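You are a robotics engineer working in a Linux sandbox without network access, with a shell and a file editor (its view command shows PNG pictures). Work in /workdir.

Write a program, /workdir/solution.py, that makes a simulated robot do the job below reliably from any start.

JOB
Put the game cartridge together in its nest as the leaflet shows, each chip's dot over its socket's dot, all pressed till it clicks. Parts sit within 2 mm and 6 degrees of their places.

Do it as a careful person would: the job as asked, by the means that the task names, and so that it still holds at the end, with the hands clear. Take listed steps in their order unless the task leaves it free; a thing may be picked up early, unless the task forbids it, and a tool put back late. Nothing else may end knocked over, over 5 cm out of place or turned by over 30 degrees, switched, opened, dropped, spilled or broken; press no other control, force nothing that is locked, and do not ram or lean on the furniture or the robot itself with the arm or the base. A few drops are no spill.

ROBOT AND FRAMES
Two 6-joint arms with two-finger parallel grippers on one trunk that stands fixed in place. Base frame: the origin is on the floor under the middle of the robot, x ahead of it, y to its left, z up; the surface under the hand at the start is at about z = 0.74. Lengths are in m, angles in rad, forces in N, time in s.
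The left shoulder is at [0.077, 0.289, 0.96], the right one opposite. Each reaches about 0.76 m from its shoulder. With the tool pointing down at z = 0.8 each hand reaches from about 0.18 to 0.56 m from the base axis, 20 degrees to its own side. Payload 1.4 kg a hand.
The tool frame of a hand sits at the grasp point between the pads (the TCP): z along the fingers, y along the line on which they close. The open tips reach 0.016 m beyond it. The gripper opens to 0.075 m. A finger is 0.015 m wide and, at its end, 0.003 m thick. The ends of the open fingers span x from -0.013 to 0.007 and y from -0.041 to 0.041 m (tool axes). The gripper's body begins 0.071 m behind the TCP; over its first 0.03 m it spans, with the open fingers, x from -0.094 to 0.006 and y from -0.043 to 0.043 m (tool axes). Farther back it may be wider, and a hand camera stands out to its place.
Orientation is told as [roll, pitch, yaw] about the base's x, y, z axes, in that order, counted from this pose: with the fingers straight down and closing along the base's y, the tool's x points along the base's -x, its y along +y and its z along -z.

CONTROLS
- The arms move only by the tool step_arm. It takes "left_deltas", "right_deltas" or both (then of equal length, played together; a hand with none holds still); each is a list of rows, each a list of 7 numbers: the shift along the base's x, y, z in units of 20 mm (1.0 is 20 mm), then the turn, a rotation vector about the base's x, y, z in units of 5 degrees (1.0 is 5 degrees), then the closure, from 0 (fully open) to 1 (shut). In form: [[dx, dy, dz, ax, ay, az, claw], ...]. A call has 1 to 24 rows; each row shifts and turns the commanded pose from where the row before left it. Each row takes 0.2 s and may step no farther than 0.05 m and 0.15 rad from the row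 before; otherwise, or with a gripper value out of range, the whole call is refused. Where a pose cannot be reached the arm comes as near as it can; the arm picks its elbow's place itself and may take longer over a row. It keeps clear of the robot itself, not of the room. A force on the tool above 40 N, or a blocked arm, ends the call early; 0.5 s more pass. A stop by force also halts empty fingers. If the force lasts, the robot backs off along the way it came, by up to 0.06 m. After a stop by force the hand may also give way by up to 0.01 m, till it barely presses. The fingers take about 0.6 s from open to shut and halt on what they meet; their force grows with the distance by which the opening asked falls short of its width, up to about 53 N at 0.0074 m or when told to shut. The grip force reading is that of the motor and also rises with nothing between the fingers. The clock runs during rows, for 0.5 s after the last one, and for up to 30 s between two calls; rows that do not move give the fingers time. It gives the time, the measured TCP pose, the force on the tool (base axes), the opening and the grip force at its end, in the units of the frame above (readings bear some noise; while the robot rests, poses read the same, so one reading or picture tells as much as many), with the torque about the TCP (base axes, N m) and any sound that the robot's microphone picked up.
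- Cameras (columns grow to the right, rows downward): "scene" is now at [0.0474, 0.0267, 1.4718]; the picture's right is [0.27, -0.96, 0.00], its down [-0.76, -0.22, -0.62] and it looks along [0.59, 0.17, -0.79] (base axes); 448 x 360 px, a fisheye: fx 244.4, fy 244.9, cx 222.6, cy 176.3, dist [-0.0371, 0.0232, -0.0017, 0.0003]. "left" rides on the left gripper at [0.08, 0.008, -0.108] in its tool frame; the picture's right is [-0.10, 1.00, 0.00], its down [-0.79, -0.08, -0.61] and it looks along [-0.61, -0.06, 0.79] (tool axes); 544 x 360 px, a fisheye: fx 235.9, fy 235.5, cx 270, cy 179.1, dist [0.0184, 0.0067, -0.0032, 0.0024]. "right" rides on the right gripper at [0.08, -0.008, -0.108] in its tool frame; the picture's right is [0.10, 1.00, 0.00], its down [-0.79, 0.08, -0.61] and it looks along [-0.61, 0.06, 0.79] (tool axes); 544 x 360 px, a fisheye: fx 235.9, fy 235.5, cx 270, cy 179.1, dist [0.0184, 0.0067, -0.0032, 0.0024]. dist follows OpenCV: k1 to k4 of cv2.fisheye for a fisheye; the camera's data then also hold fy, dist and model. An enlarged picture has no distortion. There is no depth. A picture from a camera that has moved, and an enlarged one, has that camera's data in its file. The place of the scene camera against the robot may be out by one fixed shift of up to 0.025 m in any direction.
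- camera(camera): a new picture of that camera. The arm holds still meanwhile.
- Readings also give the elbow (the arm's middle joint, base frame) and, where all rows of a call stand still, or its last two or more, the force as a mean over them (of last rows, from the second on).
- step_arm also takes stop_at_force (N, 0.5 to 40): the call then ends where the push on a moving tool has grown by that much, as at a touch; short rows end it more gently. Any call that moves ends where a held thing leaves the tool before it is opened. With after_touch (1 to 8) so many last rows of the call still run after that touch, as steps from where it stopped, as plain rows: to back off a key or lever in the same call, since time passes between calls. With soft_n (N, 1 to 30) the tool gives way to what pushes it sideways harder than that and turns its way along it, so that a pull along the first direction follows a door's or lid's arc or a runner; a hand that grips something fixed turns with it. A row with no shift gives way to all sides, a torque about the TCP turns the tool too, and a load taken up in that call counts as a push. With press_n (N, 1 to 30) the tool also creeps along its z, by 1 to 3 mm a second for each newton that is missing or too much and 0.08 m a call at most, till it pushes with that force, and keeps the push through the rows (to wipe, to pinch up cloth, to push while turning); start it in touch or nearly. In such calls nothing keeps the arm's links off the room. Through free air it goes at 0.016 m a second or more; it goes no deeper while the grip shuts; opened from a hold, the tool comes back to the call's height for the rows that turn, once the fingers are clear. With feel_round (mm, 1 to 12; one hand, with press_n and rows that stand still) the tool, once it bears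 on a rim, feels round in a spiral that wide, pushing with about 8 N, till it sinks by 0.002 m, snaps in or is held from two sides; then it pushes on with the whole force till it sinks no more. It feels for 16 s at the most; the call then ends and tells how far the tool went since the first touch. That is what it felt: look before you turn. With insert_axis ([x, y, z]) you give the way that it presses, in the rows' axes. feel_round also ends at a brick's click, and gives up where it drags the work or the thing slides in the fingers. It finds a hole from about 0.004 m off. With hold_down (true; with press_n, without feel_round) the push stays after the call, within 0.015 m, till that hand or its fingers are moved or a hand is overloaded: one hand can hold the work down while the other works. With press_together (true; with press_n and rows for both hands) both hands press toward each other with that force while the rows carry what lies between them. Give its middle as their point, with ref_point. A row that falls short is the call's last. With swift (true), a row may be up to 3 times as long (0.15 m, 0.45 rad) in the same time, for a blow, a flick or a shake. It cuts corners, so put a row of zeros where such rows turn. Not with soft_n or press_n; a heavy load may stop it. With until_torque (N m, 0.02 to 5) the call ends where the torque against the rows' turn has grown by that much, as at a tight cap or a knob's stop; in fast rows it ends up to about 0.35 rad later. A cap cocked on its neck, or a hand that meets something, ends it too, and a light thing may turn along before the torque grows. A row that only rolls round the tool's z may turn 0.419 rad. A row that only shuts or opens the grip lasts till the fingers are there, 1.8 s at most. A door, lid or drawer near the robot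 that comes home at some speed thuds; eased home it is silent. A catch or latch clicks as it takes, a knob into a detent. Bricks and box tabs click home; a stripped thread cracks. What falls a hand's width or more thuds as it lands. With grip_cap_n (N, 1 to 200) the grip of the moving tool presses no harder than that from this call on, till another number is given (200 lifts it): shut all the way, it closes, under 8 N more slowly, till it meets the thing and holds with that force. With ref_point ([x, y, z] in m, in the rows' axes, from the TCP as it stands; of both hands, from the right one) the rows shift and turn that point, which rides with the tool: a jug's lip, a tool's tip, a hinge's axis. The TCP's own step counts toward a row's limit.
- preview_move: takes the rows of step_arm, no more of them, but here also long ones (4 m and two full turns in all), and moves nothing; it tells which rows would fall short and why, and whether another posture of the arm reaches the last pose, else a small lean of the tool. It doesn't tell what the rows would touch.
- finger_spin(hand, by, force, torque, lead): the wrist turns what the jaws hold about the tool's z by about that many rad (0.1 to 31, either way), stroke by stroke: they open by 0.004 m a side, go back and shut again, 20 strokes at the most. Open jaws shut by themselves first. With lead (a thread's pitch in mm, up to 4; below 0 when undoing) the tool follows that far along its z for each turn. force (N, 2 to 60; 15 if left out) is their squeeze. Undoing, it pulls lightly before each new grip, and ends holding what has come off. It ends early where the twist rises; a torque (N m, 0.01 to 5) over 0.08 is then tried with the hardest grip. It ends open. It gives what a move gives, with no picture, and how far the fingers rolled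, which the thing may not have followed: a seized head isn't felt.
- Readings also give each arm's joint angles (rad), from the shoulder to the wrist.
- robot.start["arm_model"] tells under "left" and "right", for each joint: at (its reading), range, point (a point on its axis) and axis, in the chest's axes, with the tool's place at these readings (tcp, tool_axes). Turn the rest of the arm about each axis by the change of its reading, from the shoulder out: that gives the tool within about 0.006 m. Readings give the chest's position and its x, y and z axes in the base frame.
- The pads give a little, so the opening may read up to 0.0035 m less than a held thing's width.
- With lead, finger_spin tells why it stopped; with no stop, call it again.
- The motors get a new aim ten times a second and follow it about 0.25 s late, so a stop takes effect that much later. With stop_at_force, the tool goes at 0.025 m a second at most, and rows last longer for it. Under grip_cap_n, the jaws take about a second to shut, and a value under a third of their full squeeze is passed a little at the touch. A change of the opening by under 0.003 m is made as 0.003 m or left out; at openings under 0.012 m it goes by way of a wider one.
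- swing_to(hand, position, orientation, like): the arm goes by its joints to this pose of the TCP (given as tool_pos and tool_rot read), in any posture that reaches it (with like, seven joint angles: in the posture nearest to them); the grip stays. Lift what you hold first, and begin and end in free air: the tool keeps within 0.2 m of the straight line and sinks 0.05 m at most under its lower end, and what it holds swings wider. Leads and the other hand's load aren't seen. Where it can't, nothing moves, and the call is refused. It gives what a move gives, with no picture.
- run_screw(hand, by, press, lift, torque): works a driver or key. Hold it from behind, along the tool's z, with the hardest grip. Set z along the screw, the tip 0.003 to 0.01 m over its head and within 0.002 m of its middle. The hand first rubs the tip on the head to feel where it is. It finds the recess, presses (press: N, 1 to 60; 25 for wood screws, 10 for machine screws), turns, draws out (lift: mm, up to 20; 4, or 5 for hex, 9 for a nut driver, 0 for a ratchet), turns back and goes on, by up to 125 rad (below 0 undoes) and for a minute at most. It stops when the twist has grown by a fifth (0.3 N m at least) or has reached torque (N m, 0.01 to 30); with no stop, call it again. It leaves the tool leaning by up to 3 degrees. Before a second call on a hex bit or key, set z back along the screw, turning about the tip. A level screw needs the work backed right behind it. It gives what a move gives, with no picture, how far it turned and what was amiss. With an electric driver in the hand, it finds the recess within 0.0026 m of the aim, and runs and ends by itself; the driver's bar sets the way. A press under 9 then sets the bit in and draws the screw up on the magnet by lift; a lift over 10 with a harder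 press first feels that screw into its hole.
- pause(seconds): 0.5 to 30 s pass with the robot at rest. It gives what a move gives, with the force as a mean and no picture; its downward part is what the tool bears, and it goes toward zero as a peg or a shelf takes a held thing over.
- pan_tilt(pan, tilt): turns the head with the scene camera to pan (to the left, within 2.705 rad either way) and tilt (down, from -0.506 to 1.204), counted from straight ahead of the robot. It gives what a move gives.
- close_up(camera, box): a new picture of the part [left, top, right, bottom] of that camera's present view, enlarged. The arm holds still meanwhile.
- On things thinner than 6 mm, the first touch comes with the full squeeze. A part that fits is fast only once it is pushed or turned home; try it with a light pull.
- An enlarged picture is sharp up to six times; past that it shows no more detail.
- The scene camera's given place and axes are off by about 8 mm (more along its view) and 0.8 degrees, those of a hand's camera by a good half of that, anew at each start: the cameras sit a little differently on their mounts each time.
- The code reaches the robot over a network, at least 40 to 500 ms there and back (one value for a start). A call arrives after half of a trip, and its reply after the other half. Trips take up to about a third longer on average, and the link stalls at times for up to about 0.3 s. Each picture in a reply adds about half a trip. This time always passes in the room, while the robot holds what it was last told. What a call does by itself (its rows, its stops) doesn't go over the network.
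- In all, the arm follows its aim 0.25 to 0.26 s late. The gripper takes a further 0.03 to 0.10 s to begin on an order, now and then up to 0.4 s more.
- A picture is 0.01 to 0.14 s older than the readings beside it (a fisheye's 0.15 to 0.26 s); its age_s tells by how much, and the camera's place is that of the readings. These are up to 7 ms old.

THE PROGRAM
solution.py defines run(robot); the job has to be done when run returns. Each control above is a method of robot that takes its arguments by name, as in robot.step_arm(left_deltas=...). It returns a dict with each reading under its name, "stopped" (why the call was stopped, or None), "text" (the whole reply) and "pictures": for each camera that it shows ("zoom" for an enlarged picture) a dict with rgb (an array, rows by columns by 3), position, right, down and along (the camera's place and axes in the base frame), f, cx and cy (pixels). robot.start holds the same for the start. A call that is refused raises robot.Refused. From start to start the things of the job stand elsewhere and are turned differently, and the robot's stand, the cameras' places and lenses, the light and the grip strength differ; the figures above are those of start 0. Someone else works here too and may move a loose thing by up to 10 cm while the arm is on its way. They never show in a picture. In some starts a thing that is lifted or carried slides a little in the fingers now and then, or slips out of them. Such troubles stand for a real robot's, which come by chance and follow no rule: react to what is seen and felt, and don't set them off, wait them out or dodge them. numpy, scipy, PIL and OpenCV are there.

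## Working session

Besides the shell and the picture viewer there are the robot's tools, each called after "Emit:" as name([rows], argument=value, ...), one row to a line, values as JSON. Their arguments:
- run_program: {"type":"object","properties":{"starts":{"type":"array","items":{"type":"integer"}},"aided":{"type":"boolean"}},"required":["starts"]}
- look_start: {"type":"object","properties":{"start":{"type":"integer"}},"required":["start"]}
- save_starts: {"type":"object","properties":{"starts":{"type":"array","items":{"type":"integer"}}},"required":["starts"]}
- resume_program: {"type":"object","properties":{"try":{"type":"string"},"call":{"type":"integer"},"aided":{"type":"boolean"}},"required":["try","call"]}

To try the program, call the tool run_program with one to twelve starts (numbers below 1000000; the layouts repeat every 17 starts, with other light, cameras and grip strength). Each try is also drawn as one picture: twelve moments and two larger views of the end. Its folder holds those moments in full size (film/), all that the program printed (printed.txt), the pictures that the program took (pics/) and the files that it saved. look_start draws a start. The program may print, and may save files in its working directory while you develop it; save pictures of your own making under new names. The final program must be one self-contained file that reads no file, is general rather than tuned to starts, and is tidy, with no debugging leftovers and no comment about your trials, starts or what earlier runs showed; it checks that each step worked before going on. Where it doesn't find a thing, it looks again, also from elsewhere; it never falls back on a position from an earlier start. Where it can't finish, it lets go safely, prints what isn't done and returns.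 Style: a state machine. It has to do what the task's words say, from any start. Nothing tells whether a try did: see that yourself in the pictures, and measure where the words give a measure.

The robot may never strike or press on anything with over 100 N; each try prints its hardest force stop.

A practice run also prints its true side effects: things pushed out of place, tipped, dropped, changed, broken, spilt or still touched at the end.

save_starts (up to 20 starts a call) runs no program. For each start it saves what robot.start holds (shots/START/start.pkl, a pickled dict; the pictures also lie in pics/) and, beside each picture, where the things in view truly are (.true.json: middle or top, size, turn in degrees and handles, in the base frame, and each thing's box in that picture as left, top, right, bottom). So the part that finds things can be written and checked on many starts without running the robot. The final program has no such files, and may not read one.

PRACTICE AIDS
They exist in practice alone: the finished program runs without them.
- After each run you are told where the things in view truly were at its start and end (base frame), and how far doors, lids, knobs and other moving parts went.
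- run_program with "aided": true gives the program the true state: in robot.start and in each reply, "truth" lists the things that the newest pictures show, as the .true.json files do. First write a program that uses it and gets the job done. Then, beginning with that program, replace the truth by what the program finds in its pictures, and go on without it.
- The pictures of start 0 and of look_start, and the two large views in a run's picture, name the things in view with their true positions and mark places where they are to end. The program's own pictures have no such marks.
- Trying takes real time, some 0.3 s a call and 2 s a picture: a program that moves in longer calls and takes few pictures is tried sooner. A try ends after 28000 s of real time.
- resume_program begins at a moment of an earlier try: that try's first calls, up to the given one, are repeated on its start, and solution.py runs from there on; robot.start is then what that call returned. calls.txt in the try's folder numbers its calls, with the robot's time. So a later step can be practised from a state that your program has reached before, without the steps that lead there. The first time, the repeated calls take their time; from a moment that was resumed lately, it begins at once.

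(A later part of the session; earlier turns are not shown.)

```bash
cd /workdir && cat src/f_plan.py src/g_skills.py
```

```text
# ---------------------------------------------------------------- choosing grips and ways

PITCHES = range(-20, 46, 5)
TRAVEL_HEIGHT = 42.0
RELAY_COST = 3.0


def tips_on(point, yaw_deg, pitch_deg, depth):
    """The hand that reaches the depth below a point, with the dipped part of its pads round it."""
    x, height = np.mgrid[-16:FINGER_FRONT:0.2, -PAD_REACH:12:0.2].reshape(2, -1)
    outline = x > np.minimum(FINGER_BACK, finger_section(0)[0] - 0.842 * height)
    pad = carry(hand_pose((0, 0, 0), 0, pitch_deg), np.c_[x, 0 * x, -height][outline])
    lowest = pad[:, 2].min()
    middle = pad[pad[:, 2] < lowest + depth, 0].mean()
    return level(*point, yaw_deg) @ hand_pose((-middle, 0, -lowest - depth), 0, pitch_deg)


def hand_points(opening):
    """Points on the fingers, the gripper's body, the wrist and the camera."""
    points = []
    for side, height in itertools.product((-1, 1), (-0.6, 2, 4, 7, 11, 18, 27, 50)):
        back, inner, outer = finger_section(height)
        for x in np.linspace(back + 0.7, FINGER_FRONT - 0.3, 7 if height < 12 else 3):
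            points += [(x, side * (opening / 2 + y), -height) for y in (inner, outer)]
    points += itertools.product((-94, -44, 6), (-55, 0, 55), (-87, -130))
    points += itertools.product((-85, -5), (-35, 35), (-190, -260))
    points += itertools.product((65, 105), (-30, 30), (-100, -135))
    return np.array(points)


class Grip:
    """A way for one arm to hold a part: the fingertips' pose in the part's frame."""

    def __init__(self, arm, tips, width, cost=0.0):
        self.arm, self.tips, self.width, self.cost = arm, tips, width, cost


class Planner:
    def __init__(self, bench):
        self.bench = bench

    def grips(self, part):
        grips = []
        for yaw, pitch, offset in itertools.product((0, 90, 180, 270), PITCHES, part.grip_offsets):
            width = part.size[1 - yaw // 90 % 2]
            if width < FULL_OPENING - 12:
                tips = tips_on((0, offset, part.size[2]), yaw, pitch, part.grip_depth)
                cost = (pitch / 25) ** 2 + abs(offset) / 15 + (width < 12)
                grips += [Grip(arm, tips, width, cost) for arm in self.bench.arms]
        return grips

    def blocked(self, frames, opening, part=None, margin=0.3):
        """Whether the hand, at each of these poses, would meet something other than the part."""
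        points = hand_points(opening) @ np.swapaxes(frames[:, :3, :3], 1, 2) + frames[:, None, :3, 3]
        x, y, z = np.moveaxis(points, 2, 0)
        over_mat = ((points[..., :2] > MAT_LOW) & (points[..., :2] < MAT_HIGH)).all(2)
        hit = z < np.where(over_mat, 0, TABLE) - 0.5
        hit |= (x > LEAFLET_FOOT + LEAFLET_LEAN * z - 6 - 3 * margin) & (np.abs(y) < 220) & (z < 270)
        for shape, place in self.bench.solids(without=part):
            local = carry(inverse(place), points)
            for low, high in shape.boxes:
                hit |= ((local > low - margin) & (local < high + (margin, margin, -0.3))).all(2)
        return hit.any(1)

    def crowding(self, frames, opening, part):
        """What it costs to work close to other things; infinite where the hand does not fit."""
        return np.where(self.blocked(frames, opening, part), np.inf, self.blocked(frames, opening, part, 2.2) * 0.7)

    def room(self, tips, width, part):
        """By how much the fingers can open around a part."""
        return max([3.5] + [room for room in (5, 7, 10) if not self.blocked(tips[None], width + room, part, 1)[0]])

    def strain(self, arm, frames):
        """What it costs the arm to work at each of these poses; infinite out of its reach."""
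        cost = np.zeros(len(frames))
        for height in 0, 20:
            angles, reached = arm.solve(raised(frames, height))
            room = np.minimum(angles - arm.chain.low, arm.chain.high - angles) / (0.15, 0.15, 0.45, 0.15, 0.15, 0.15)
            cost += np.where(reached, 1.2 * (np.maximum(0, 1 - room) ** 2).sum(1), np.inf)
        return cost

    def costs(self, part, grips, places):
        """For each grip and each place of the part: the cost, and which of its like turns is meant."""
        turned = np.array([[place @ level(0, 0, 0, 360 * k / part.turns) for k in range(part.turns)] for place in places])
        costs = np.zeros((len(grips), len(places), part.turns))
        for arm, width in {(grip.arm, grip.width) for grip in grips}:
            chosen = [k for k, grip in enumerate(grips) if (grip.arm, grip.width) == (arm, width)]
            frames = np.array([turned @ grips[k].tips for k in chosen]).reshape(-1, 4, 4)
            cost = self.strain(arm, frames)
            open_to = np.flatnonzero(np.isfinite(cost))
            cost[open_to] += self.crowding(frames[open_to], width + 3.5, part)
            costs[chosen] = cost.reshape(len(chosen), len(places), part.turns)
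        costs += np.array([grip.cost for grip in grips])[:, None, None] / 2
        return costs.min(2), turned[np.arange(len(places)), costs.argmin(2)]

    def relay_places(self, part):
        """Level places, turned every way, where the part may be put down to be taken anew."""
        others = [carry(place, box) for shape, place in self.bench.solids(without=part)
                  for low, high in shape.boxes for box in [list(itertools.product(*zip(low, high)))]]
        low, high = np.min(others, 1)[:, :2], np.max(others, 1)[:, :2]
        room = part.radius + 6
        spots = [(x, y, 0) for x, y in itertools.product((-120, -75), range(-175, 176, 35))
                 if np.linalg.norm(np.maximum(0, np.maximum(low - (x, y), (x, y) - high)), axis=1).min() > max(room, 28)]
        spots = sorted(spots, key=lambda spot: np.linalg.norm(spot))[:6]
        if part.size[2] == CHIP_HEIGHT:
            spots += [pad for pad in PADS if not any(
                np.linalg.norm(place[:2, 3] - pad[:2]) < 45 for _, place in self.bench.solids(without=part))]
        return [level(*spot, yaw) for spot in spots for yaw in range(0, 360 // part.turns, 30)]

    def route(self, part, seat, held=None):
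        """The first leg of the best way to the seat: a grip, the part's pose in it, and where it goes."""
        grips = self.grips(part) + ([held] if held else [])
        places = [part.pose, seat]
        for widen in False, True:
            if widen:
                places += self.relay_places(part)
            costs, poses = self.costs(part, grips, places)
            if held:
                costs[:, 0] = np.inf
                costs[-1, 0] = 0
            legs = (costs[:, :, None] + costs[:, None]).min(0)
            detour = np.array([np.linalg.norm(place[:3, 3] - part.pose[:3, 3]) / 400 for place in places])
            rest = np.full(len(places), np.inf)
            for _ in range(3):
                rest[1] = 0
                rest = RELAY_COST + detour + (legs + rest).min(1)
            rest[:2] = np.inf, 0
            totals = costs[:, :1] + costs + rest
            if totals.min() < RELAY_COST + 1:
                break
        if not np.isfinite(totals.min()):
            raise Trouble("no arm can bring it to its seat")
        grip, place = np.unravel_index(totals.argmin(), totals.shape)
        return grips[grip], poses[grip, 0], poses[grip, place], place == 1

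    def viewpoint(self, point, height, arms, avoid_yaws=()):
        """One of the arms (the first by choice) and a pose from which its camera sees the point."""
        choices = list(itertools.product(range(-120, 121, 30), range(-15, 46, 10)))
        frames = np.array([hand_pose(np.add(point, (0, 0, height)), *choice) @ pose((-0.25 * height, 0, 0))
                           for choice in choices])
        barred = self.blocked(frames, FULL_OPENING)
        costs = np.array([self.strain(arm, frames) + np.where(barred, np.inf, rank) + [
            (pitch / 20) ** 2 + abs(yaw - yaw_of(arm.tips)) / 200 + 3 * any(abs(yaw - other) < 50 for other in avoid_yaws)
            for yaw, pitch in choices] for rank, arm in enumerate(arms)])
        if not np.isfinite(costs.min()):
            raise Trouble("no hand gets there to look")
        arm, choice = np.unravel_index(costs.argmin(), costs.shape)
        return arms[arm], frames[choice]

    def pressing_pose(self, part, seat, arms):
        """One of the arms (the first by choice) and a pose with its shut fingers on the seated part."""
        choices = list(itertools.product(range(-180, 180, 15), PITCHES))
        frames = np.array([tips_on(carry(seat, (0, 0, part.size[2])), *choice, 0.3) for choice in choices])
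        crowding = self.crowding(frames, 0, part)
        costs = np.array([self.strain(arm, frames) + crowding + 3 * rank + [
            (pitch / 20) ** 2 + abs(yaw - yaw_of(arm.tips)) / 200 for yaw, pitch in choices]
            for rank, arm in enumerate(arms)])
        if not np.isfinite(costs.min()):
            raise Trouble("no hand gets there to press")
        arm, choice = np.unravel_index(costs.argmin(), costs.shape)
        return arms[arm], frames[choice]


# ---------------------------------------------------------------- handling the parts

GRIP_FORCE = 30
PRESS_FORCES = 8, 16, 22, 27, 32
HOVER = 3.5


def tolerance(frame, across, along, height, tilt_deg, yaw_deg):
    """Scales a pose's error so that 1 is just good enough; x and y are the frame's, made level."""
    axes = rotation((0, 0, yaw_of(frame) * DEG))
    limits = np.array([across, along, height, tilt_deg * DEG, tilt_deg * DEG, yaw_deg * DEG])
    return np.kron(np.eye(2), axes.T) / limits[:, None]


def squeezed(in_hand):
    """A part's pose in the hand once the pads have centred it and turned its sides square to them."""
    side = np.abs(in_hand[1, :2]).argmax()
    normal = in_hand[:3, side] * np.sign(in_hand[1, side])
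    return twist(np.r_[0, -in_hand[1, 3], 0, np.cross(normal, (0, 1, 0))], in_hand[:3, 3]) @ in_hand


class Grasp:
    """How the held part lay in the hand when last measured, and how well its picture matched."""

    def __init__(self, in_hand, opening):
        self.in_hand, self.opening, self.quality = in_hand, opening, 0.0


class Hands:
    """What a hand does with a part. One hand works at a time, and the other waits aside."""

    def __init__(self, bench, planner):
        self.bench, self.planner = bench, planner
        self.active = None
        self.grasp = None

    @property
    def arms(self):
        return sorted(self.bench.arms, key=lambda arm: arm is not self.active)

    # Getting about

    def rise(self, arm, height=TRAVEL_HEIGHT):
        """Straight up, or, at the end of the arm's reach, up and toward its shoulder."""
        short = height - arm.tips[2, 3]
        inward = (carry(arm.footing(), arm.chain.pivots[0]) - arm.tips[:3, 3]) * (1, 1, 0)
        goals = [pose(max(short, 12) * ((0, 0, 1) + share * inward / np.linalg.norm(inward))) @ arm.tips
                 for share in (0, 0.3, 0.6, 1)]
        return short < 4 or arm.move(goals[arm.solve(goals)[1].argmax()], speed=80)

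    def park(self, arm):
        if not self.rise(arm, 110):
            self.rise(arm, 70)
        arm.move(arm.footing() @ hand_pose((270, 400 if arm.side == "left" else -400, 930), 0, 0), speed=200)
        if self.active is arm:
            self.active = None

    def go(self, arm, goal, speed):
        if not arm.move(goal, speed):
            raise Trouble("the arm did not get there")

    def travel(self, arm, goal, opening=None):
        """To a pose over the tray, above all that stands on it, with the other arm out of the way."""
        if self.active not in (None, arm):
            self.park(self.active)
        self.active = arm
        if not self.rise(arm, TRAVEL_HEIGHT + 20 * arm.adrift):
            raise Trouble("the hand did not rise")
        if arm.adrift:
            arm.find_aim()
        if opening is not None:
            arm.closure = 1 - min(opening, FULL_OPENING) / FULL_OPENING
        self.go(arm, raised(goal, max(0, TRAVEL_HEIGHT - goal[2, 3])), 150)

    def sight(self, arm, box=NEAR_BOX):
        view = self.bench.look(arm, box)
        if not view.registered:
            raise Trouble("the hand's camera shows nothing known")
        return view

    def steer(self, arm, observe, limits, tries):
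        """Looks and corrects till the hand is where observe() wants it. Returns the scaled error."""
        for attempt in range(tries + 1):
            wanted = gap(observe(), arm.tips)
            error = np.linalg.norm(limits @ wanted)
            note("steer", wanted * U, error)
            if error < 1 + 0.07 * attempt or attempt == tries:
                return error
            if not arm.nudge(wanted, limits):
                raise Trouble("the arm was stopped")

    def land(self, arm, observe, limits, depth):
        """Lines the hand up on the shoulder's arc through the pose that observe() gives, and sinks past it."""
        slant = arm.slant()
        limits = limits.copy()
        limits[[0, 1, 3, 4, 5], 2] -= limits[[0, 1, 3, 4, 5]] @ slant
        goal = None

        def hover():
            nonlocal goal
            goal = observe()
            return twist(HOVER * slant, goal[:3, 3]) @ goal

        self.go(arm, raised(hover(), 1), 40)
        if self.steer(arm, hover, limits, 10) > 3:
            raise Trouble("the hand does not line up")
        arm.sink(arm.tips[2, 3] - goal[2, 3] + depth)

    # Taking a part

    def pick(self, part, grip):
        arm, bench = grip.arm, self.bench

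        def observe(height):
            if bench.refit(self.sight(arm), part, spread((1, 1, 0.1), (0.1, 0.1, 2))) < 0.4:
                raise Trouble("it is not where it was")
            return raised(part.pose @ grip.tips, height)

        room = self.planner.room(part.pose @ grip.tips, grip.width, part)
        aside = max(0.6, 0.15 * room)
        self.travel(arm, raised(part.pose @ grip.tips, 25), grip.width + room)
        self.go(arm, observe(part.grip_depth + 6), 60)
        if self.steer(arm, lambda: observe(part.grip_depth + 5), tolerance(arm.tips, 2, aside, 3, 2.5, 3), 4) > 2.5:
            raise Trouble("the hand does not get over it")
        self.go(arm, part.pose @ grip.tips, 20)
        if self.steer(arm, lambda: observe(0), tolerance(arm.tips, 1.8, aside, 0.55, 2.5, 3), 8) > 2.5:
            raise Trouble("the fingers do not get round it")
        before = inverse(arm.tips) @ part.pose
        arm.emptied = False
        arm.set_opening(0, grip_cap_n=GRIP_FORCE)
        note("closed", arm.opening, gap(arm.tips, part.pose @ grip.tips) * U)
        part.measured = False
        if abs(arm.opening + 0.8 - grip.width) > 2.5:
            arm.set_opening(grip.width + room)
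            raise Trouble("the fingers missed it")
        part.hand, part.in_hand = arm, squeezed(before)
        self.grasp = Grasp(part.in_hand, arm.opening)
        self.watch(part, spread((0.4, 0.1, 0.05), (0.3, 0.4, 0.3)))
        self.grasp.in_hand = part.in_hand
        self.go(arm, raised(arm.tips, 14), 40)
        self.watch(part)

    def holds(self, part):
        return part.hand is not None and not part.hand.emptied and part.hand.opening > self.grasp.opening - 2.5

    def watch(self, part, doubt=spread((0.15, 0.1, 0.15), (0.3, 0.6, 0.3)), box=NEAR_BOX):
        """Looks at the part in the hand, and at what lies beyond it."""
        arm, grasp = part.hand, self.grasp
        if not self.holds(part):
            raise Trouble("it slipped out of the fingers")
        part.in_hand = grasp.in_hand
        view = self.bench.look(arm, box)
        axes = np.kron(np.eye(2), arm.tips[:3, :3])
        doubt = axes @ doubt @ axes.T
        edges = self.bench.edges_of(view, part.shape, part.pose)
        fit = view.fit(edges, part.top, doubt)
        if fit.quality < 0.7 * grasp.quality:
            swings = [twist(np.r_[0, 0, z, angle * DEG * arm.tips[:3, 1]], arm.tips[:3, 3])
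                      for z in (-4, -2, 0, 2) for angle in range(-32, 33, 8)]
            others = [view.fit(edges, part.top, 4 * doubt, guess) for guess in view.search(edges, swings, 10, 0.6)]
            note("SLID?", fit.quality, [round(o.quality, 2) for o in others], grasp.quality)
            fit = max([fit] + [other for other in others if other.matched > 1.3 * fit.matched], key=lambda f: f.matched)
        if fit.quality < 0.35:
            return view
        part.pose = fit.motion @ part.pose
        part.in_hand = inverse(arm.tips) @ part.pose
        slide = gap(part.in_hand, grasp.in_hand)
        note("watch", fit.quality, fit.seen, slide * U)
        grasp.quality = max(fit.quality, 0.9 * grasp.quality)
        extent = np.linalg.norm(slide[:3]) + np.linalg.norm(slide[3:]) * part.size[0] / 2
        if extent > 1:
            note("SLID", slide * U)
            grasp.in_hand = part.in_hand
        if extent > 3:
            raise Trouble("it slid in the fingers")
        return view

    # Putting it down

    def let_down(self, part, seat):
        """Lines the part up over its seat and lowers it. Tells whether it got inside the rim."""
        def observe():
            if not self.watch(part).registered:
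                raise Trouble("the hand's camera shows nothing known")
            return raised(seat, part.rim - 0.4) @ inverse(part.in_hand)

        self.land(part.hand, observe, tolerance(seat, 0.4, 0.4, 2.5, 2, np.degrees(0.4 / part.radius)), 5)
        observe()
        offset = gap(part.pose, seat)
        note("landed", offset * U)
        return offset[2] < part.rim - 0.6 and np.hypot(*offset[:2]) < 1.4

    def set_down(self, part, place):
        arm = part.hand
        for height in 14, 5:
            self.bench.look(arm, WIDE_BOX)
            self.go(arm, raised(place, height) @ inverse(part.in_hand), 50)
        self.bench.look(arm, WIDE_BOX)
        arm.move(raised(place, -4) @ inverse(part.in_hand), speed=20, free=False)
        arm.push(3)
        registered = self.bench.look(arm, WIDE_BOX).registered
        note("set", gap(part.pose, place) * U)
        if registered and part.pose[2, 3] > place[2, 3] + 6:
            raise Trouble("something lies where it was to be put down")

    def release(self, part):
        arm = part.hand
        self.bench.carry_along(arm)
        width = self.grasp.opening + 0.8
        arm.set_opening(max(width + self.planner.room(arm.tips, width, part), 12.5))
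        part.hand, part.likely_at = None, part.pose[:3, 3]
        arm.move(raised(arm.tips, 16), speed=50)

    def press(self, part, seat):
        """Presses on a part with shut fingers, harder and harder till it clicks. Tells whether it did."""
        arm, goal = self.planner.pressing_pose(part, seat, self.arms)

        def observe():
            self.sight(arm)
            return raised(goal, part.catch)

        self.travel(arm, raised(goal, 15), 0)
        self.land(arm, observe, tolerance(goal, *np.clip(part.size[:1] / 8, 0.9, 2).repeat(2), 2.5, 3, 6), 3)
        heard, errors = len(arm.sounds), arm.errors.copy()
        for force in PRESS_FORCES:
            if not arm.push(force) or arm.clicked_since(heard):
                break
        note("bore", force, arm.reading[arm.side + "_wrist_force"])
        arm.push(0)
        arm.errors = errors
        arm.move(raised(arm.tips, 16), speed=50)
        return arm.clicked_since(heard)
```

```bash
cd /workdir && cat src/h_job.py dev.py build.py lg.py replay.py
```

```text
# ---------------------------------------------------------------- the job

SETBACKS_PER_PART = 8


class Job:
    """The state machine: each state does one step, checks it and returns the next state."""

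    def __init__(self, robot):
        self.bench = Bench(robot)
        self.planner = Planner(self.bench)
        self.hands = Hands(self.bench, self.planner)
        self.part = None
        self.grip = self.place = self.to_seat = None
        self.setbacks = 0
        self.looked_from, self.candidates = [], []
        self.clicked, self.presses = False, 0

    def run(self):
        state = self.survey
        while state:
            note("STATE", state.__name__, self.part and self.part.name)
            try:
                state = state()
            except Trouble as trouble:
                state = self.recover(trouble)

    def survey(self):
        """Finds the tray, and the front shell, which may lie anywhere on it."""
        for arm in self.bench.arms:
            self.hands.park(arm)
        if not any(self.bench.find_tray(pan) for pan in (0.0, 0.3, -0.3)):
            raise Trouble("the tray is not in sight")
        shell = self.bench.parts[-1]
        for place in self.bench.search_tray(shell)[:1]:
            shell.pose, shell.likely_at = place, place[:3, 3]
        return self.calibrate

    def calibrate(self):
        """Each hand measures its camera's mount and looks at the nest."""
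        for arm in self.bench.arms[::-1]:
            yaws = []
            while arm.camera is None or not self.bench.look(arm, WIDE_BOX).registered:
                if len(yaws) == 3:
                    raise Trouble(f"the {arm.side} hand's camera can't be matched to the tray")
                frame = self.planner.viewpoint((0, 0, 10), 90, [arm], yaws)[1]
                yaws.append(yaw_of(frame))
                self.hands.travel(arm, frame, FULL_OPENING)
                self.bench.calibrate(arm)
        return self.next_part

    def next_part(self):
        self.part = next((part for part in self.bench.parts if not part.seated), None)
        self.setbacks, self.looked_from, self.candidates = 0, [], []
        return self.locate if self.part else self.finish

    def locate(self):
        """Looks closely where the part is likely to be."""
        part, bench = self.part, self.bench
        if part.likely_at is None:
            return self.search
        part.measured = False
        arm, frame = self.planner.viewpoint(part.likely_at, 70, self.hands.arms, self.looked_from)
        self.looked_from.append(yaw_of(frame))
        self.hands.travel(arm, frame, FULL_OPENING)
        self.hands.sight(arm, WIDE_BOX)
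        view = bench.look(arm)
        bench.mask_others(view, part)
        for reach in 12, 55:
            place, quality = bench.find_near(view, part, part.likely_at, reach)
            note("seek", reach, quality, place is not None and np.r_[place[:3, 3], yaw_of(place), tilt_of(place)])
            if quality > 0.62:
                part.pose, part.likely_at, part.measured = place, place[:3, 3], True
                self.looked_from, self.candidates = [], []
                return self.plan
        if len(self.looked_from) % 2 == 0:
            part.likely_at = None
        raise Trouble("it is not where it was expected")

    def search(self):
        """Looks over the whole tray with the head's camera."""
        self.part.pose = None
        if not self.candidates:
            if self.hands.active:
                self.hands.park(self.hands.active)
            self.candidates = self.bench.search_tray(self.part)[:2]
        if not self.candidates:
            raise Trouble("it is nowhere on the tray")
        self.part.likely_at, self.looked_from = self.candidates.pop(0)[:3, 3], []
        return self.locate

    def plan(self):
        """Chooses the arm and the grip, and whether the part must be put down on its way."""
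        part = self.part
        held = part.hand and Grip(part.hand, inverse(part.in_hand), part.hand.opening)
        release_height = part.catch or 2.8
        seat = raised(self.bench.seat_of(part), release_height)
        self.grip, turned, self.place, self.to_seat = self.planner.route(part, seat, held)
        if self.to_seat:
            self.place = raised(self.place, -release_height)
        note("route", self.grip.arm.side, self.grip.width, yaw_of(turned @ self.grip.tips), np.degrees(np.arcsin(-self.grip.tips[2, 0])), self.to_seat, self.place[:3, 3], yaw_of(self.place @ self.grip.tips))
        if held:
            return self.carry
        part.pose = turned
        return self.pick

    def pick(self):
        self.hands.pick(self.part, self.grip)
        return self.carry

    def carry(self):
        part = self.part
        self.hands.travel(part.hand, raised(self.place, 25) @ inverse(part.in_hand))
        self.hands.watch(part)
        return self.insert if self.to_seat else self.set_down

    def set_down(self):
        """Puts the part down, so that it can be taken with another grip."""
        self.hands.set_down(self.part, self.place)
        self.hands.release(self.part)
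        return self.locate

    def insert(self):
        part, hands = self.part, self.hands
        hands.go(part.hand, raised(self.place, part.rim + 12) @ inverse(part.in_hand), 60)
        for attempt in range(3):
            if attempt:
                hands.go(part.hand, raised(part.hand.tips, 12), 40)
            if hands.let_down(part, self.place):
                break
        hands.release(part)
        self.clicked, self.presses = False, 0
        return self.inspect

    def inspect(self):
        """Measures how the part lies in its seat."""
        part, bench = self.part, self.bench
        part.measured, part.pose = False, raised(self.place, part.catch)
        view = self.hands.sight(self.hands.active)
        play = 0.1 if self.clicked else 0.3
        fits = []
        for height in 0, part.catch, part.rim:
            part.pose = raised(self.place, height)
            fits.append((bench.refit(view, part, spread((play, play, 1.5), (1, 1, 1))), part.pose))
        quality, part.pose = max(fits, key=lambda entry: entry[0])
        offset = gap(part.pose, self.place)
        note("rest", quality, offset * U, self.clicked)
        if quality < 0.45 or np.hypot(*offset[:2]) > 1.3 or offset[2] > part.rim or tilt_of(part.pose) > 7:
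            raise Trouble("it is not in its seat")
        if self.clicked or (offset[2] < 0.8 and (self.presses or not part.catch)):
            shift = offset[:2] * (not part.catch)
            part.pose = pose((*shift, 0)) @ self.place @ level(0, 0, 0, offset[5] / DEG * (not part.catch))
            part.measured = part.seated = True
            return self.next_part
        if self.presses == 2:
            raise Trouble("it does not go home")
        return self.press

    def press(self):
        self.presses += 1
        self.clicked = self.hands.press(self.part, self.place)
        return self.inspect

    def recover(self, trouble):
        """Decides how to go on after a step has failed."""
        note("TROUBLE", trouble)
        part = self.part
        self.setbacks += 1
        if part and part.hand and not self.hands.holds(part):
            part.likely_at = part.hand.tips[:3, 3] * (1, 1, 0)
            part.hand = part.pose = None
        if part is None or self.setbacks > SETBACKS_PER_PART:
            print(f"Giving up on {'the ' + part.name if part else 'the job'}: {trouble}.")
            return self.finish
        return self.plan if part.hand else self.locate

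    def finish(self):
        if self.hands.active:
            self.hands.park(self.hands.active)
        missing = [part.name for part in self.bench.parts if not part.seated]
        print("Not in place: " + ", ".join(missing) + "." if missing else "The cartridge is together.")


def run(robot):
    Job(robot).run()
import pickle, time
np.set_printoptions(precision=2,suppress=True,linewidth=220)
VIEWS=[];STATE=dict(n=0,t=0,draw=None)
U=np.array([1,1,1,57.3,57.3,57.3]);LOG=[]
def note(*a):
    LOG.append(' '.join([f"[{STATE['n']} {STATE['t']:.0f}s]"]+[str(round(float(x),2) if isinstance(x,(float,np.floating)) else x) for x in a]))
    if STATE['draw']: print(LOG[-1][:300])
    if not STATE['draw']: open('log.txt','a').write(LOG[-1]+'\n')
class Recorder:
    def __init__(s,robot): s._r=robot;s.start=robot.start;s.Refused=robot.Refused;s.log=[]
    def __getattr__(s,m):
        def call(**k):
            r=getattr(s._r,m)(**k);STATE['n']+=1;STATE['t']=r.get('time_s',STATE['t'])
            s.log.append((m,k,{**r,'pictures':{c:{a:b for a,b in p.items() if a!='rgb'} for c,p in r.get('pictures',{}).items()}}))
            if r.get('stopped'): note('STOPPED',r['stopped'])
            if m=='step_arm':
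                for l in r['text'].splitlines():
                    if not l.startswith(('stop','time_s','left','right','chest','head ')): note('TEXT',l[:400])
            return r
        return call
    def save(s):
        if not STATE['draw']: pickle.dump(dict(start=s.start,log=s.log),open('rec.pkl','wb'))
_reg=Bench.register
def _register(self,view,centre,doubt):
    c0=view.camera.copy();fit=_reg(self,view,centre,doubt)
    m=np.r_[carry(inverse(fit.motion),centre)-centre,-rotation_vector(fit.motion[:3,:3])/DEG]
    note('  reg q',fit.quality,fit.seen,m,'sd',np.sqrt(np.diag(doubt))[:3].round(1));STATE['view']=view
    if STATE['draw']: STATE['draw'](self,view)
    return fit
Bench.register=_register
_refit=Bench.refit
def _refit2(self,view,*a,**k):
    q=_refit(self,view,*a,**k)
    if STATE['draw']: STATE['draw'](self,view)
    return q
Bench.refit=_refit2
_near=Bench.find_near
def _near2(self,view,part,*a):
    f=_near(self,view,part,*a)
    if STATE['draw'] and f[0] is not None:
        o=part.pose;part.pose=f[0];STATE['draw'](self,view);part.pose=o
    return f
Bench.find_near=_near2
_watch=Hands.watch
def _watch2(self,*a,**k):
    v=_watch(self,*a,**k)
    if STATE['draw']: STATE['draw'](self.bench,v)
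    return v
Hands.watch=_watch2
def run(robot):
    rec=Recorder(robot)
    try: Job(rec).run()
    finally: rec.save()
import glob,sys,re
src=''.join(open(f).read() for f in sorted(glob.glob('/workdir/src/[a-y]_*.py')))
open('/workdir/core.py','w').write(src.rstrip()+'\n')
if 'final' in sys.argv: src=re.sub(r'(?m)^ *note\(.*\n','',src)
if len(sys.argv)>1:
    open('/workdir/solution.py','w').write(src.rstrip()+'\n'+''.join('\n\n'+open(f).read() for f in sys.argv[1:] if f!='final'))
import sys,re
run=sys.argv[1];lo,hi=(map(int,sys.argv[2].split(':')) if len(sys.argv)>2 else (0,9999));skip=sys.argv[3] if len(sys.argv)>3 else 'reg q|watch|steer|rel |STATE'
for l in open(f'runs/{run}/log.txt'):
    m=re.match(r'\[(\d+) \d+s\] (.*)',l)
    if m and lo<=int(m[1])<=hi and not re.search(skip+'|stops so far',l):
        t=re.sub(r'-?\d+\.\d*',lambda x:('%.1f'%float(x[0])).replace('-0.0','0').replace('.0','') if abs(float(x[0]))>=1 else ('%.2f'%float(x[0])).replace('0.','.'),m[2])
        print(m[1],re.sub(r'\s+',' ',t).replace('[ ','[').replace(' ]',']')[:150])
"python3 replay.py RUN [first:last:step calls to draw] [cols size]"
import sys,pickle,glob,cv2,numpy as np,importlib.util
from t1 import draw
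from sh import sheet
run=sys.argv[1];rec=pickle.load(open(f'runs/{run}/rec.pkl','rb'))
spec=importlib.util.spec_from_file_location('sol','solution.py');S=importlib.util.module_from_spec(spec);spec.loader.exec_module(S)
want=set(eval('np.r_['+sys.argv[2]+']').tolist()) if len(sys.argv)>2 else set();ims={}
FILES=sorted(glob.glob(f'runs/{run}/pics/*_zoom.png'),key=lambda f:int(f.split('/')[-1].split('_')[0]))
class End(BaseException):pass
class Rep:
    replay=True;start=rec['start'];Refused=RuntimeError;k=0
    def __getattr__(s,m):
        def call(**kw):
            if s.k>=len(rec['log']) or (want and s.k>max(want)): raise End
            mm,_,r=rec['log'][s.k];s.k+=1
            if mm!=m: print('diverged',s.k,m,mm);raise End
            r=dict(r);r['pictures']={c:{**p,'rgb':cv2.imread(FILES.pop(0))[...,::-1].copy()} for c,p in r['pictures'].items()}
            return r
        return call
def hook(b,v):
    if S.STATE['n'] in want:
        e=b.landmarks(v);sets=[e.points[v.clear(v.project(e.points))]]+[b.edges_of(v,p.shape,p.pose).points for p in b.parts if p.pose is not None and not p.measured]
        ims[S.STATE['n']]=draw(v,sets if 'raw' not in sys.argv else [])
S.STATE['draw']=hook
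try:S.run(Rep())
except End:pass
if ims: sheet(list(ims.values()),int(sys.argv[3]) if len(sys.argv)>3 else 4,int(sys.argv[4]) if len(sys.argv)>4 else 480,'a',list(ims))
```

Emit:
run_program(starts=[0,6,4])

```text
start 0: the program ran to its end; ended at 500 s after 498 calls; force stops 0; side effects: none; picture: runs/012_start0/film.png
truly, at the start (base frame, m): cartridge board middle [0.395, 0.15, 0.763], turned 90.0 degrees; game chip middle [0.41, -0.115, 0.762], turned -90.0 degrees; save chip middle [0.34, -0.115, 0.762], turned 90.0 degrees; lock chip middle [0.27, -0.115, 0.762], turned 0.0 degrees; coin cell middle [0.375, -0.18, 0.759], turned -90.0 degrees; tin shield middle [0.305, -0.18, 0.759], turned -90.0 degrees; cartridge front shell middle [0.231, 0.008, 0.754], turned 46.0 degrees; cartridge back shell middle [0.36, 0.01, 0.76], turned -90.0 degrees; teal job tray middle [0.325, 0.01, 0.767], turned -90.0 degrees; leaflet middle [0.58, 0.01, 0.873], turned -90.0 degrees
truly, at the end (base frame, m): cartridge board middle [0.36, 0.01, 0.763], turned -90.0 degrees; game chip middle [0.373, 0.018, 0.766], turned -90.0 degrees; save chip middle [0.346, 0.023, 0.766], turned -90.0 degrees; lock chip middle [0.347, -0.002, 0.766], turned -90.0 degrees; coin cell middle [0.373, -0.018, 0.764], turned -18.0 degrees; tin shield middle [0.346, -0.021, 0.764], turned 90.0 degrees; cartridge front shell middle [0.36, 0.01, 0.768], turned -90.0 degrees; white parts box inner wall middle [0.272, -0.7, 0.741], turned to 0.0 degrees (shut 90.0, open 0.0); white parts box wall top middle [0.272, -0.725, 0.741], turned to -0.0 degrees (shut 90.0, open 0.0); white parts box front wall middle [0.272, -0.751, 0.741], turned to -0.0 degrees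 (shut 90.0, open 0.0); white parts box right front ear middle [0.163, -0.749, 0.741], turned to -0.0 degrees (shut 90.0, open 0.0); white parts box left front ear middle [0.381, -0.749, 0.741], turned to -0.0 degrees (shut 90.0, open 0.0)
truly, parts that move: white parts box inner wall turns from 90 (shut) to 0 (open) degrees: 0 at the start, 0 to 0 on the way, 0 at the end; white parts box wall top turns from 90 (shut) to 0 (open) degrees: -0 at the start, -0 to -0 on the way, -0 at the end; white parts box front wall turns from 90 (shut) to 0 (open) degrees: -0 at the start, -0 to -0 on the way, -0 at the end; white parts box right front ear turns from 90 (shut) to 0 (open) degrees: -0 at the start, -0 to -0 on the way, -0 at the end; white parts box left front ear turns from 90 (shut) to 0 (open) degrees: -0 at the start, -0 to -0 on the way, -0 at the end
The cartridge is together.

start 6: the program ran to its end; ended at 616 s after 461 calls; force stops 0; side effects: none; picture: runs/012_start6/film.png
truly, at the start (base frame, m): cartridge board middle [0.445, 0.2, 0.763], turned 90.0 degrees; game chip middle [0.46, -0.065, 0.762], turned -90.0 degrees; save chip middle [0.39, -0.065, 0.762], turned 90.0 degrees; lock chip middle [0.32, -0.065, 0.762], turned 0.0 degrees; coin cell middle [0.425, -0.13, 0.759], turned -90.0 degrees; tin shield middle [0.355, -0.13, 0.759], turned -90.0 degrees; cartridge front shell middle [0.42, 0.293, 0.753], turned 178.0 degrees; cartridge back shell middle [0.41, 0.06, 0.76], turned -90.0 degrees; teal job tray middle [0.375, 0.06, 0.767], turned -90.0 degrees; white parts box inner wall middle [0.322, -0.65, 0.741], turned to 0.0 degrees (shut 90.0, open 0.0); white parts box wall top middle [0.322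, -0.675, 0.741], turned to -0.0 degrees (shut 90.0, open 0.0); white parts box front wall middle [0.322, -0.701, 0.741], turned to -0.0 degrees (shut 90.0, open 0.0); white parts box right front ear middle [0.213, -0.698, 0.741], turned to -0.0 degrees (shut 90.0, open 0.0); white parts box left front ear middle [0.431, -0.698, 0.741], turned to -0.0 degrees (shut 90.0, open 0.0); leaflet middle [0.63, 0.06, 0.873], turned -90.0 degrees; white parts box middle [0.322, -0.8, 0.741], turned -180.0 degrees
truly, at the end (base frame, m): cartridge board middle [0.41, 0.06, 0.763], turned -90.0 degrees; game chip middle [0.423, 0.068, 0.766], turned -90.0 degrees; save chip middle [0.396, 0.073, 0.766], turned -91.0 degrees; lock chip middle [0.397, 0.048, 0.766], turned -91.0 degrees; coin cell middle [0.423, 0.032, 0.764], turned -2.0 degrees; tin shield middle [0.395, 0.026, 0.765], turned -90.0 degrees; cartridge front shell middle [0.41, 0.06, 0.768], turned -90.0 degrees; white parts box inner wall middle [0.322, -0.65, 0.741], turned to 0.0 degrees (shut 90.0, open 0.0); white parts box wall top middle [0.322, -0.675, 0.741], turned to -0.0 degrees (shut 90.0, open 0.0); white parts box front wall middle [0.322, -0.701, 0.741], turned to -0.0 degrees (shut 90.0, open 0.0); white parts box right front ear middle [0.213, -0.698, 0.741], turned to -0.0 degrees (shut 90.0, open 0.0); white parts box left front ear middle [0.431, -0.698, 0.741], turned to -0.0 degrees (shut 90.0, open 0.0); teal job tray middle [0.375, 0.06, 0.767], turned -90.0 degrees; cartridge back shell middle [0.41, 0.06, 0.76], turned -90.0 degrees
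truly, parts that move: white parts box inner wall turns from 90 (shut) to 0 (open) degrees: 0 at the start, 0 to 0 on the way, 0 at the end; white parts box wall top turns from 90 (shut) to 0 (open) degrees: -0 at the start, -0 to -0 on the way, -0 at the end; white parts box front wall turns from 90 (shut) to 0 (open) degrees: -0 at the start, -0 to -0 on the way, -0 at the end; white parts box right front ear turns from 90 (shut) to 0 (open) degrees: -0 at the start, -0 to -0 on the way, -0 at the end; white parts box left front ear turns from 90 (shut) to 0 (open) degrees: -0 at the start, -0 to -0 on the way, -0 at the end; white parts box right side turns from 90 (shut) to 0 (open) degrees: 0 at the start, 0 to 0 on the way, 0 at the end
The cartridge is together.

start 4: the program ran to its end; ended at 452 s after 466 calls; force stops 0; side effects: none; picture: runs/012_start4/film.png
truly, at the start (base frame, m): cartridge board middle [0.545, 0.05, 0.763], turned 90.0 degrees; game chip middle [0.56, -0.215, 0.762], turned -90.0 degrees; save chip middle [0.49, -0.215, 0.762], turned 90.0 degrees; lock chip middle [0.42, -0.215, 0.762], turned 0.0 degrees; coin cell middle [0.525, -0.28, 0.759], turned -90.0 degrees; tin shield middle [0.455, -0.28, 0.759], turned -90.0 degrees; cartridge front shell middle [0.381, 0.026, 0.754], turned 138.0 degrees; teal job tray middle [0.475, -0.09, 0.767], turned -90.0 degrees; cartridge back shell middle [0.51, -0.09, 0.76], turned -90.0 degrees; leaflet middle [0.73, -0.09, 0.873], turned -90.0 degrees
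truly, at the end (base frame, m): cartridge board middle [0.51, -0.09, 0.763], turned -90.0 degrees; game chip middle [0.523, -0.082, 0.766], turned -91.0 degrees; save chip middle [0.496, -0.077, 0.766], turned -90.0 degrees; lock chip middle [0.497, -0.102, 0.766], turned -92.0 degrees; coin cell middle [0.523, -0.118, 0.764], turned 16.0 degrees; tin shield middle [0.496, -0.121, 0.764], turned 90.0 degrees; cartridge front shell middle [0.51, -0.09, 0.768], turned -90.0 degrees; teal job tray middle [0.475, -0.09, 0.767], turned -90.0 degrees; cartridge back shell middle [0.51, -0.09, 0.76], turned -90.0 degrees
The cartridge is together.
```

```bash
cd /workdir && for r in 012_start0 012_start6 012_start4; do echo == $r; python3 lg.py $r 0:999; done
```

```text
== 012_start0
8 mount .80
13 mount .75
17 seek 12 .88 [35.1 139.9 12 -179.8 .02]
17 route left 51 90.2 -.00 True [.00 .00 11.5] -90
28 closed 50 [.34 1.1 .05 .62 -.11 -.29]
30 STOPPED stopped in row 4 (left hand): the held thing left the tool; the commanded pose is now the measured one
30 TROUBLE the arm did not get there
36 seek 12 .89 [37.6 140.1 12 179.9 .02]
36 route left 51 89.9 -.00 True [.00 .00 11.5] -90
43 closed 50 [-.64 -.92 -1 -.07 -.10 -.46]
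72 landed [-.06 .27 3 .03 -.27 .25]
75 rest .88 [-.14 .20 .12 -.01 -.13 .05] False
80 seek 12 .88 [50 -125 10.2 -.08 .00]
80 route right 40.4 -.08 -.00 True [13.3 8.2 14.1] .05
93 closed 39.6 [2.8 -.50 1 -.88 -.51 .21]
107 landed [-.17 -.19 1.6 -.01 -.04 -.17]
110 rest .96 [-.11 -.19 1.6 .16 -1.2 -.03] False
121 TEXT heard: snap
121 bore 22 [1.6, 1.5, 20.1]
124 rest .87 [.07 -.03 .25 .24 -.80 -.02] True
128 seek 12 .89 [-19.9 -125 10.2 179.9 .00]
128 route right 15.8 -90.1 -10 True [-13.7 13.2 14.1] 90
143 closed 12.9 [1.5 .25 .79 .31 .20 .83]
176 landed [.45 -.54 1.7 .62 -3.6 -.68]
179 rest .86 [-.22 -.15 1.1 .28 -.46 -.22] False
188 TEXT heard: snap
188 bore 22 [2.1, 1.2, 21]
191 rest .80 [-.03 .02 .14 .27 -.01 -.37] True
195 seek 12 .83 [-90 -124.9 10.2 180 .00]
195 route left 20.1 -.04 -.00 True [-13.1 -11.3 14.1] -90
210 closed 19.2 [.09 -.10 -.30 -.83 .89 -.32]
222 landed [-.28 -.17 .51 -.09 .06 .05]
225 rest .77 [-.25 .03 .95 -.16 .16 .06] False
234 TEXT heard: snap
234 bore 22 [.90, -2, 22.2]
237 rest .85 [-.06 -.02 .16 -.39 .05 -.20] True
242 seek 12 1 [15.1 -190.1 9 16 .00]
242 route right 19.6 16 -.00 True [12.9 -27.8 14.3] 60
259 closed 18.1 [-2.1 -.94 -1.1 -.12 .83 -.68]
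277 landed [.09 -.15 3.2 .64 -.82 .02]
301 TROUBLE the hand does not line up
301 route right 18.1 58.1 -1.5 True [12.9 -27.8 14.3] 90
308 SLID? .50 [.73, .73, .75] .75
328 TROUBLE the hand does not line up
328 route right 18.1 89.9 -1.2 True [12.9 -27.8 14.3] 90
357 landed [.52 .22 2.1 .91 -1.2 -3.3]
360 rest .99 [.06 -.52 2.1 1.3 .21 .00] False
369 TEXT heard: snap
369 bore 22 [.80, -.70, 21.3]
372 rest .76 [-.03 -.02 .11 -.15 -.35 .00] True
376 seek 12 .93 [-54.8 -190.1 8 -179.7 .00]
376 route right 18.1 -89.7 -.00 True [-14.1 -30.3 13.1] 90
396 closed 17.4 [-.64 -.96 .56 -1.4 1.6 .31]
411 SLID? .57 [1, 1, 1] .93
413 SLID? .57 [1, 1, 1] 1
415 SLID? .62 [.93, .93, .93] 1
417 SLID? .57 [.95, .95, .95] .93
419 SLID? .57 [1, 1, 1] .95
421 SLID? .60 [1, 1, 1] 1
423 SLID? .60 [1, 1, 1] 1
425 SLID? .53 [1, 1, 1] 1
425 landed [-.19 .30 .17 3 -.58 .28]
428 rest 1 [.33 -.04 .93 -1.7 .36 1.1] False
437 TEXT heard: snap
437 bore 22 [2.2, 1.9, 20.8]
440 rest .92 [.03 .02 -.80 .85 -.16 .28] True
444 tilted .98 .99 .15 [-128.7 -.65 -.56]
444 seek 12 .98 [-128.7 -.74 -.06 136.2 .02]
444 route left 58 46.2 -.00 True [.00 .00 13.8] -90
455 closed 57.3 [-.55 .12 -.19 -.70 1.7 1]
456 SLID [-.50 -.04 .03 .39 -.09 1]
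479 landed [-.15 .35 2.6 -.48 -.09 .11]
482 rest .96 [-.15 .16 1.7 .12 .05 .04] False
493 TEXT heard: snap
493 bore 27 [-.40, -1.3, 26.3]
496 rest .96 [-.39 .16 .38 -.11 .38 -.01] True
== 012_start6
8 mount .90
13 mount .76
17 seek 12 .86 [35 139.7 12 -179.8 .01]
17 route left 51 90.2 -.00 True [.00 .00 11.5] -90
26 closed 50.2 [.26 -.64 .19 1.7 -.52 -.62]
45 landed [-.14 .39 3.3 .51 .43 .14]
48 rest .93 [.39 .09 .32 .08 -.08 .13] False
53 seek 12 .87 [50 -125 10.2 -.03 .01]
53 route right 15.8 90 10 True [13.9 8.1 14.1] 90.1
64 closed 15.2 [.27 -.76 -1.4 .49 -.07 -.34]
80 landed [-.53 -.16 .85 .43 .39 -.54]
83 rest .90 [-.51 -.20 .60 .54 1.6 -.39] False
96 TEXT heard: snap
96 bore 22 [.80, -.50, 18.9]
99 rest .82 [-.38 -.42 .75 -.85 .78 -.13] True
102 seek 12 .88 [-19.8 -125 10.2 180 .00]
102 route right 30.3 -.01 -.00 False [-20 -125 10.2] -30
113 closed 29.4 [.20 -.09 -.14 .08 -.21 .74]
127 set [1.7 .48 .11 .10 -.20 -.20]
133 seek 12 .85 [-18.3 -124.9 10.2 149.6 .00]
133 route left 15.8 59.6 -.00 True [-13.1 13.1 14.1] -89.9
160 closed 15.2 [.58 .28 .39 2.5 -3 -.39]
193 landed [-.29 .22 2.4 .26 .08 -1.4]
196 rest .74 [-.28 .10 2 -.34 1.1 -.59] False
207 TEXT heard: snap
207 bore 22 [1.2, .10, 20.8]
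210 rest .76 [-.09 -.08 .92 -.77 .80 -.46] True
214 seek 12 .79 [-90 -125.2 10.2 -179.8 .00]
214 route left 20.1 .16 -.00 True [-12.6 -11.4 14.1] -89.9
229 closed 19.1 [-.49 -.98 .80 .73 -1.6 -.11]
257 landed [-.62 -.33 .87 .24 .54 -2.2]
260 rest .74 [-.40 .02 1.6 -.23 .22 -.01] False
269 TEXT heard: snap
269 bore 22 [.10, .70, 20.5]
272 rest .89 [-.15 -.01 .59 -.35 .09 -.44] True
277 seek 12 1 [15.5 -190.1 9 29.6 .00]
277 route right 19.6 29.6 -.00 True [13.4 -27.9 14.3] 120.1
290 closed 18.8 [.30 .39 .46 .16 -.24 .76]
310 landed [-.40 -.69 1.6 .27 .19 -.03]
313 rest .87 [-.04 -.55 1.5 .82 .85 -.00] False
324 TEXT heard: snap
324 bore 22 [.20, -.50, 21.5]
327 rest .78 [-.09 -.10 -1.1 .25 .08 -.00] True
331 seek 12 .95 [-54.4 -190.1 8 .07 .00]
331 route right 18.1 90.1 -.00 True [-13.5 -30.4 13.1] 90.1
338 closed 17.5 [-1.8 -.60 -1.4 -.24 .14 -.39]
339 SLID [-1 -.01 -.01 .06 .06 -.09]
356 landed [-1.1 -1.3 -.07 -.04 .21 1.7]
364 landed [-.87 -.80 -.11 -.33 .53 1.3]
367 rest .66 [-.12 -.00 -.73 .04 .04 .30] False
380 bore 32 [-.10, .20, 27.8]
383 rest .67 [-.32 -.12 .02 .13 .00 .24] False
388 tilted .46 .99 10.9 [11.2 233.4 -1.6]
388 seek 12 .99 [11.2 233.4 -1.6 -93.8 10.9]
388 route left 58 -3 -15 True [.00 .00 13.8] 90
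399 closed 57.4 [.46 -.77 -.01 -.54 -.24 -.28]
417 landed [.21 -.40 4.2 -.62 -1.2 -.29]
423 landed [.38 -.56 3.7 -.16 -.02 -.11]
443 landed [.07 -.24 3 -.72 -.46 -.14]
446 rest .91 [.18 -.08 2 -.26 1.4 -.25] False
456 TEXT heard: snap
456 bore 27 [-1.9, .60, 26.1]
459 rest .78 [.12 -.27 1.2 -.52 .24 -.52] True
== 012_start4
8 mount .87
13 mount .89
17 seek 12 .80 [34.9 139.8 11.9 180 .03]
17 route left 51 90 -15 False [-120 .00 .00] -150
32 closed 49.9 [.28 1.7 -1.8 .01 .03 .18]
47 set [3 -5.2 18.8 -.99 -1.4 .10]
55 tilted .90 .91 .50 [-113.8 .65 .31]
55 seek 12 .90 [-113.7 .68 .00 -60 .02]
55 route right 51 30 -.00 True [.00 .00 11.5] 90
62 closed 49.9 [.54 .05 -.76 -.03 -.14 -.07]
94 landed [-.22 -.34 3.5 -1.9 -.85 .12]
97 rest .92 [-.08 -.25 .40 -.26 .27 -.08] False
101 seek 12 .85 [50 -124.9 10.2 .02 .00]
101 route right 40.4 .02 10 True [13.4 7.7 14.1] -.08
122 closed 39.7 [.57 .15 -.66 -.07 -.08 -.37]
136 landed [-.02 .17 1.5 -.24 .26 -.59]
139 rest .95 [.10 .19 1.6 .07 -1.4 -.35] False
148 TEXT heard: snap
148 bore 22 [2.7, 1.4, 20.8]
151 rest .97 [.03 .10 .16 .38 -.50 -.18] True
155 seek 12 .87 [-19.9 -124.9 10.2 179.9 .00]
155 route right 15.8 -90.1 -.00 True [-13.6 12.8 14.1] 89.9
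164 closed 15.2 [-.18 -.56 -.58 .02 .12 .34]
165 SLID [-1.6 .23 -.04 -.01 -1.1 -.14]
197 landed [-1.4 -1.7 1.7 -.80 -.13 -.66]
213 landed [-.31 -.04 2 .68 .53 .73]
216 rest .83 [.08 .03 1.4 .02 .41 .48] False
227 TEXT heard: snap
227 bore 22 [2, 1, 21.8]
230 rest .72 [-.02 .01 .34 .14 .26 .43] True
234 seek 12 .86 [-89.9 -124.9 10.2 -180 .00]
234 route right 20.1 .04 -10 True [-13.1 -11.7 14.1] -90.1
243 closed 19.2 [1.6 -1 -.36 -1.1 -.58 .24]
261 landed [-.30 .10 2.1 -.13 .16 .56]
264 rest .86 [-.10 .00 1.5 -.25 -.52 -1.5] False
277 TEXT heard: snap
277 bore 22 [.60, .50, 22]
280 rest .83 [.04 .00 .31 -.13 -.42 -.91] True
284 seek 12 1 [15.3 -189.8 9 14.1 .00]
284 route right 19.6 14.1 -.00 True [12.9 -28.3 14.3] 119.9
293 closed 18.3 [-.07 .14 -.48 .30 -.25 -.17]
316 landed [-.76 -.07 1.8 .81 .90 .76]
319 rest .83 [.19 -.23 1.4 1.2 .95 -.00] False
330 TEXT heard: snap
330 bore 22 [1, .80, 21.7]
333 rest .86 [-.05 -.08 .42 -.32 -.16 -.00] True
337 seek 12 .74 [-55.1 -190.1 8 179.9 .00]
337 route right 18.1 -90.1 -.00 True [-14.1 -30.7 13.1] 89.9
351 closed 17.4 [-1.1 .63 -.12 -1.7 .68 1.1]
362 SLID? .62 [1, 1, 1] .97
364 SLID? .64 [1, 1, .51] 1
366 SLID? .59 [1, 1, 1] 1
368 SLID? .59 [1, 1, 1] 1
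370 SLID? .54 [1, 1, .21] 1
372 SLID? .54 [1, 1, 1] 1
374 SLID? .56 [1, 1, 1] 1
376 SLID? .54 [1, 1, .41] 1
378 SLID? .56 [1, 1, 1] 1
380 SLID? .56 [1, 1, .41] 1
382 landed [-.01 .05 1.1 1.8 -.14 -1.8]
385 rest 1 [.09 .09 1.1 .31 .02 .15] False
396 TEXT heard: snap
396 bore 22 [2.6, 1.9, 21.2]
399 rest 1 [-.04 .02 .20 .50 -.08 -.17] True
403 tilted 1 1 .30 [-128.3 116.8 .02]
403 seek 12 1 [-128.2 116.8 .00 -131.7 .01]
403 route right 58 -41.7 -.00 True [.00 .00 13.8] 90
414 closed 57.3 [.77 -.70 .03 1.6 1.4 -.01]
420 SLID? .36 [.49, .49, .55] .97
420 SLID [1 .08 1.7 .59 -1.4 .82]
422 SLID? .57 [.78, .78, .78] .87
422 SLID [-.97 -.26 1.6 .01 -1.3 -.48]
436 SLID [.25 -.07 .46 .21 2.4 -.09]
446 landed [.27 -.63 3 -.96 .18 .19]
449 rest .92 [.30 -.19 2.2 -.34 -.27 .07] False
461 TEXT heard: snap
461 bore 27 [-1, -1.3, 24.5]
464 rest .91 [-.28 -.03 .97 .13 .20 .13] True
```

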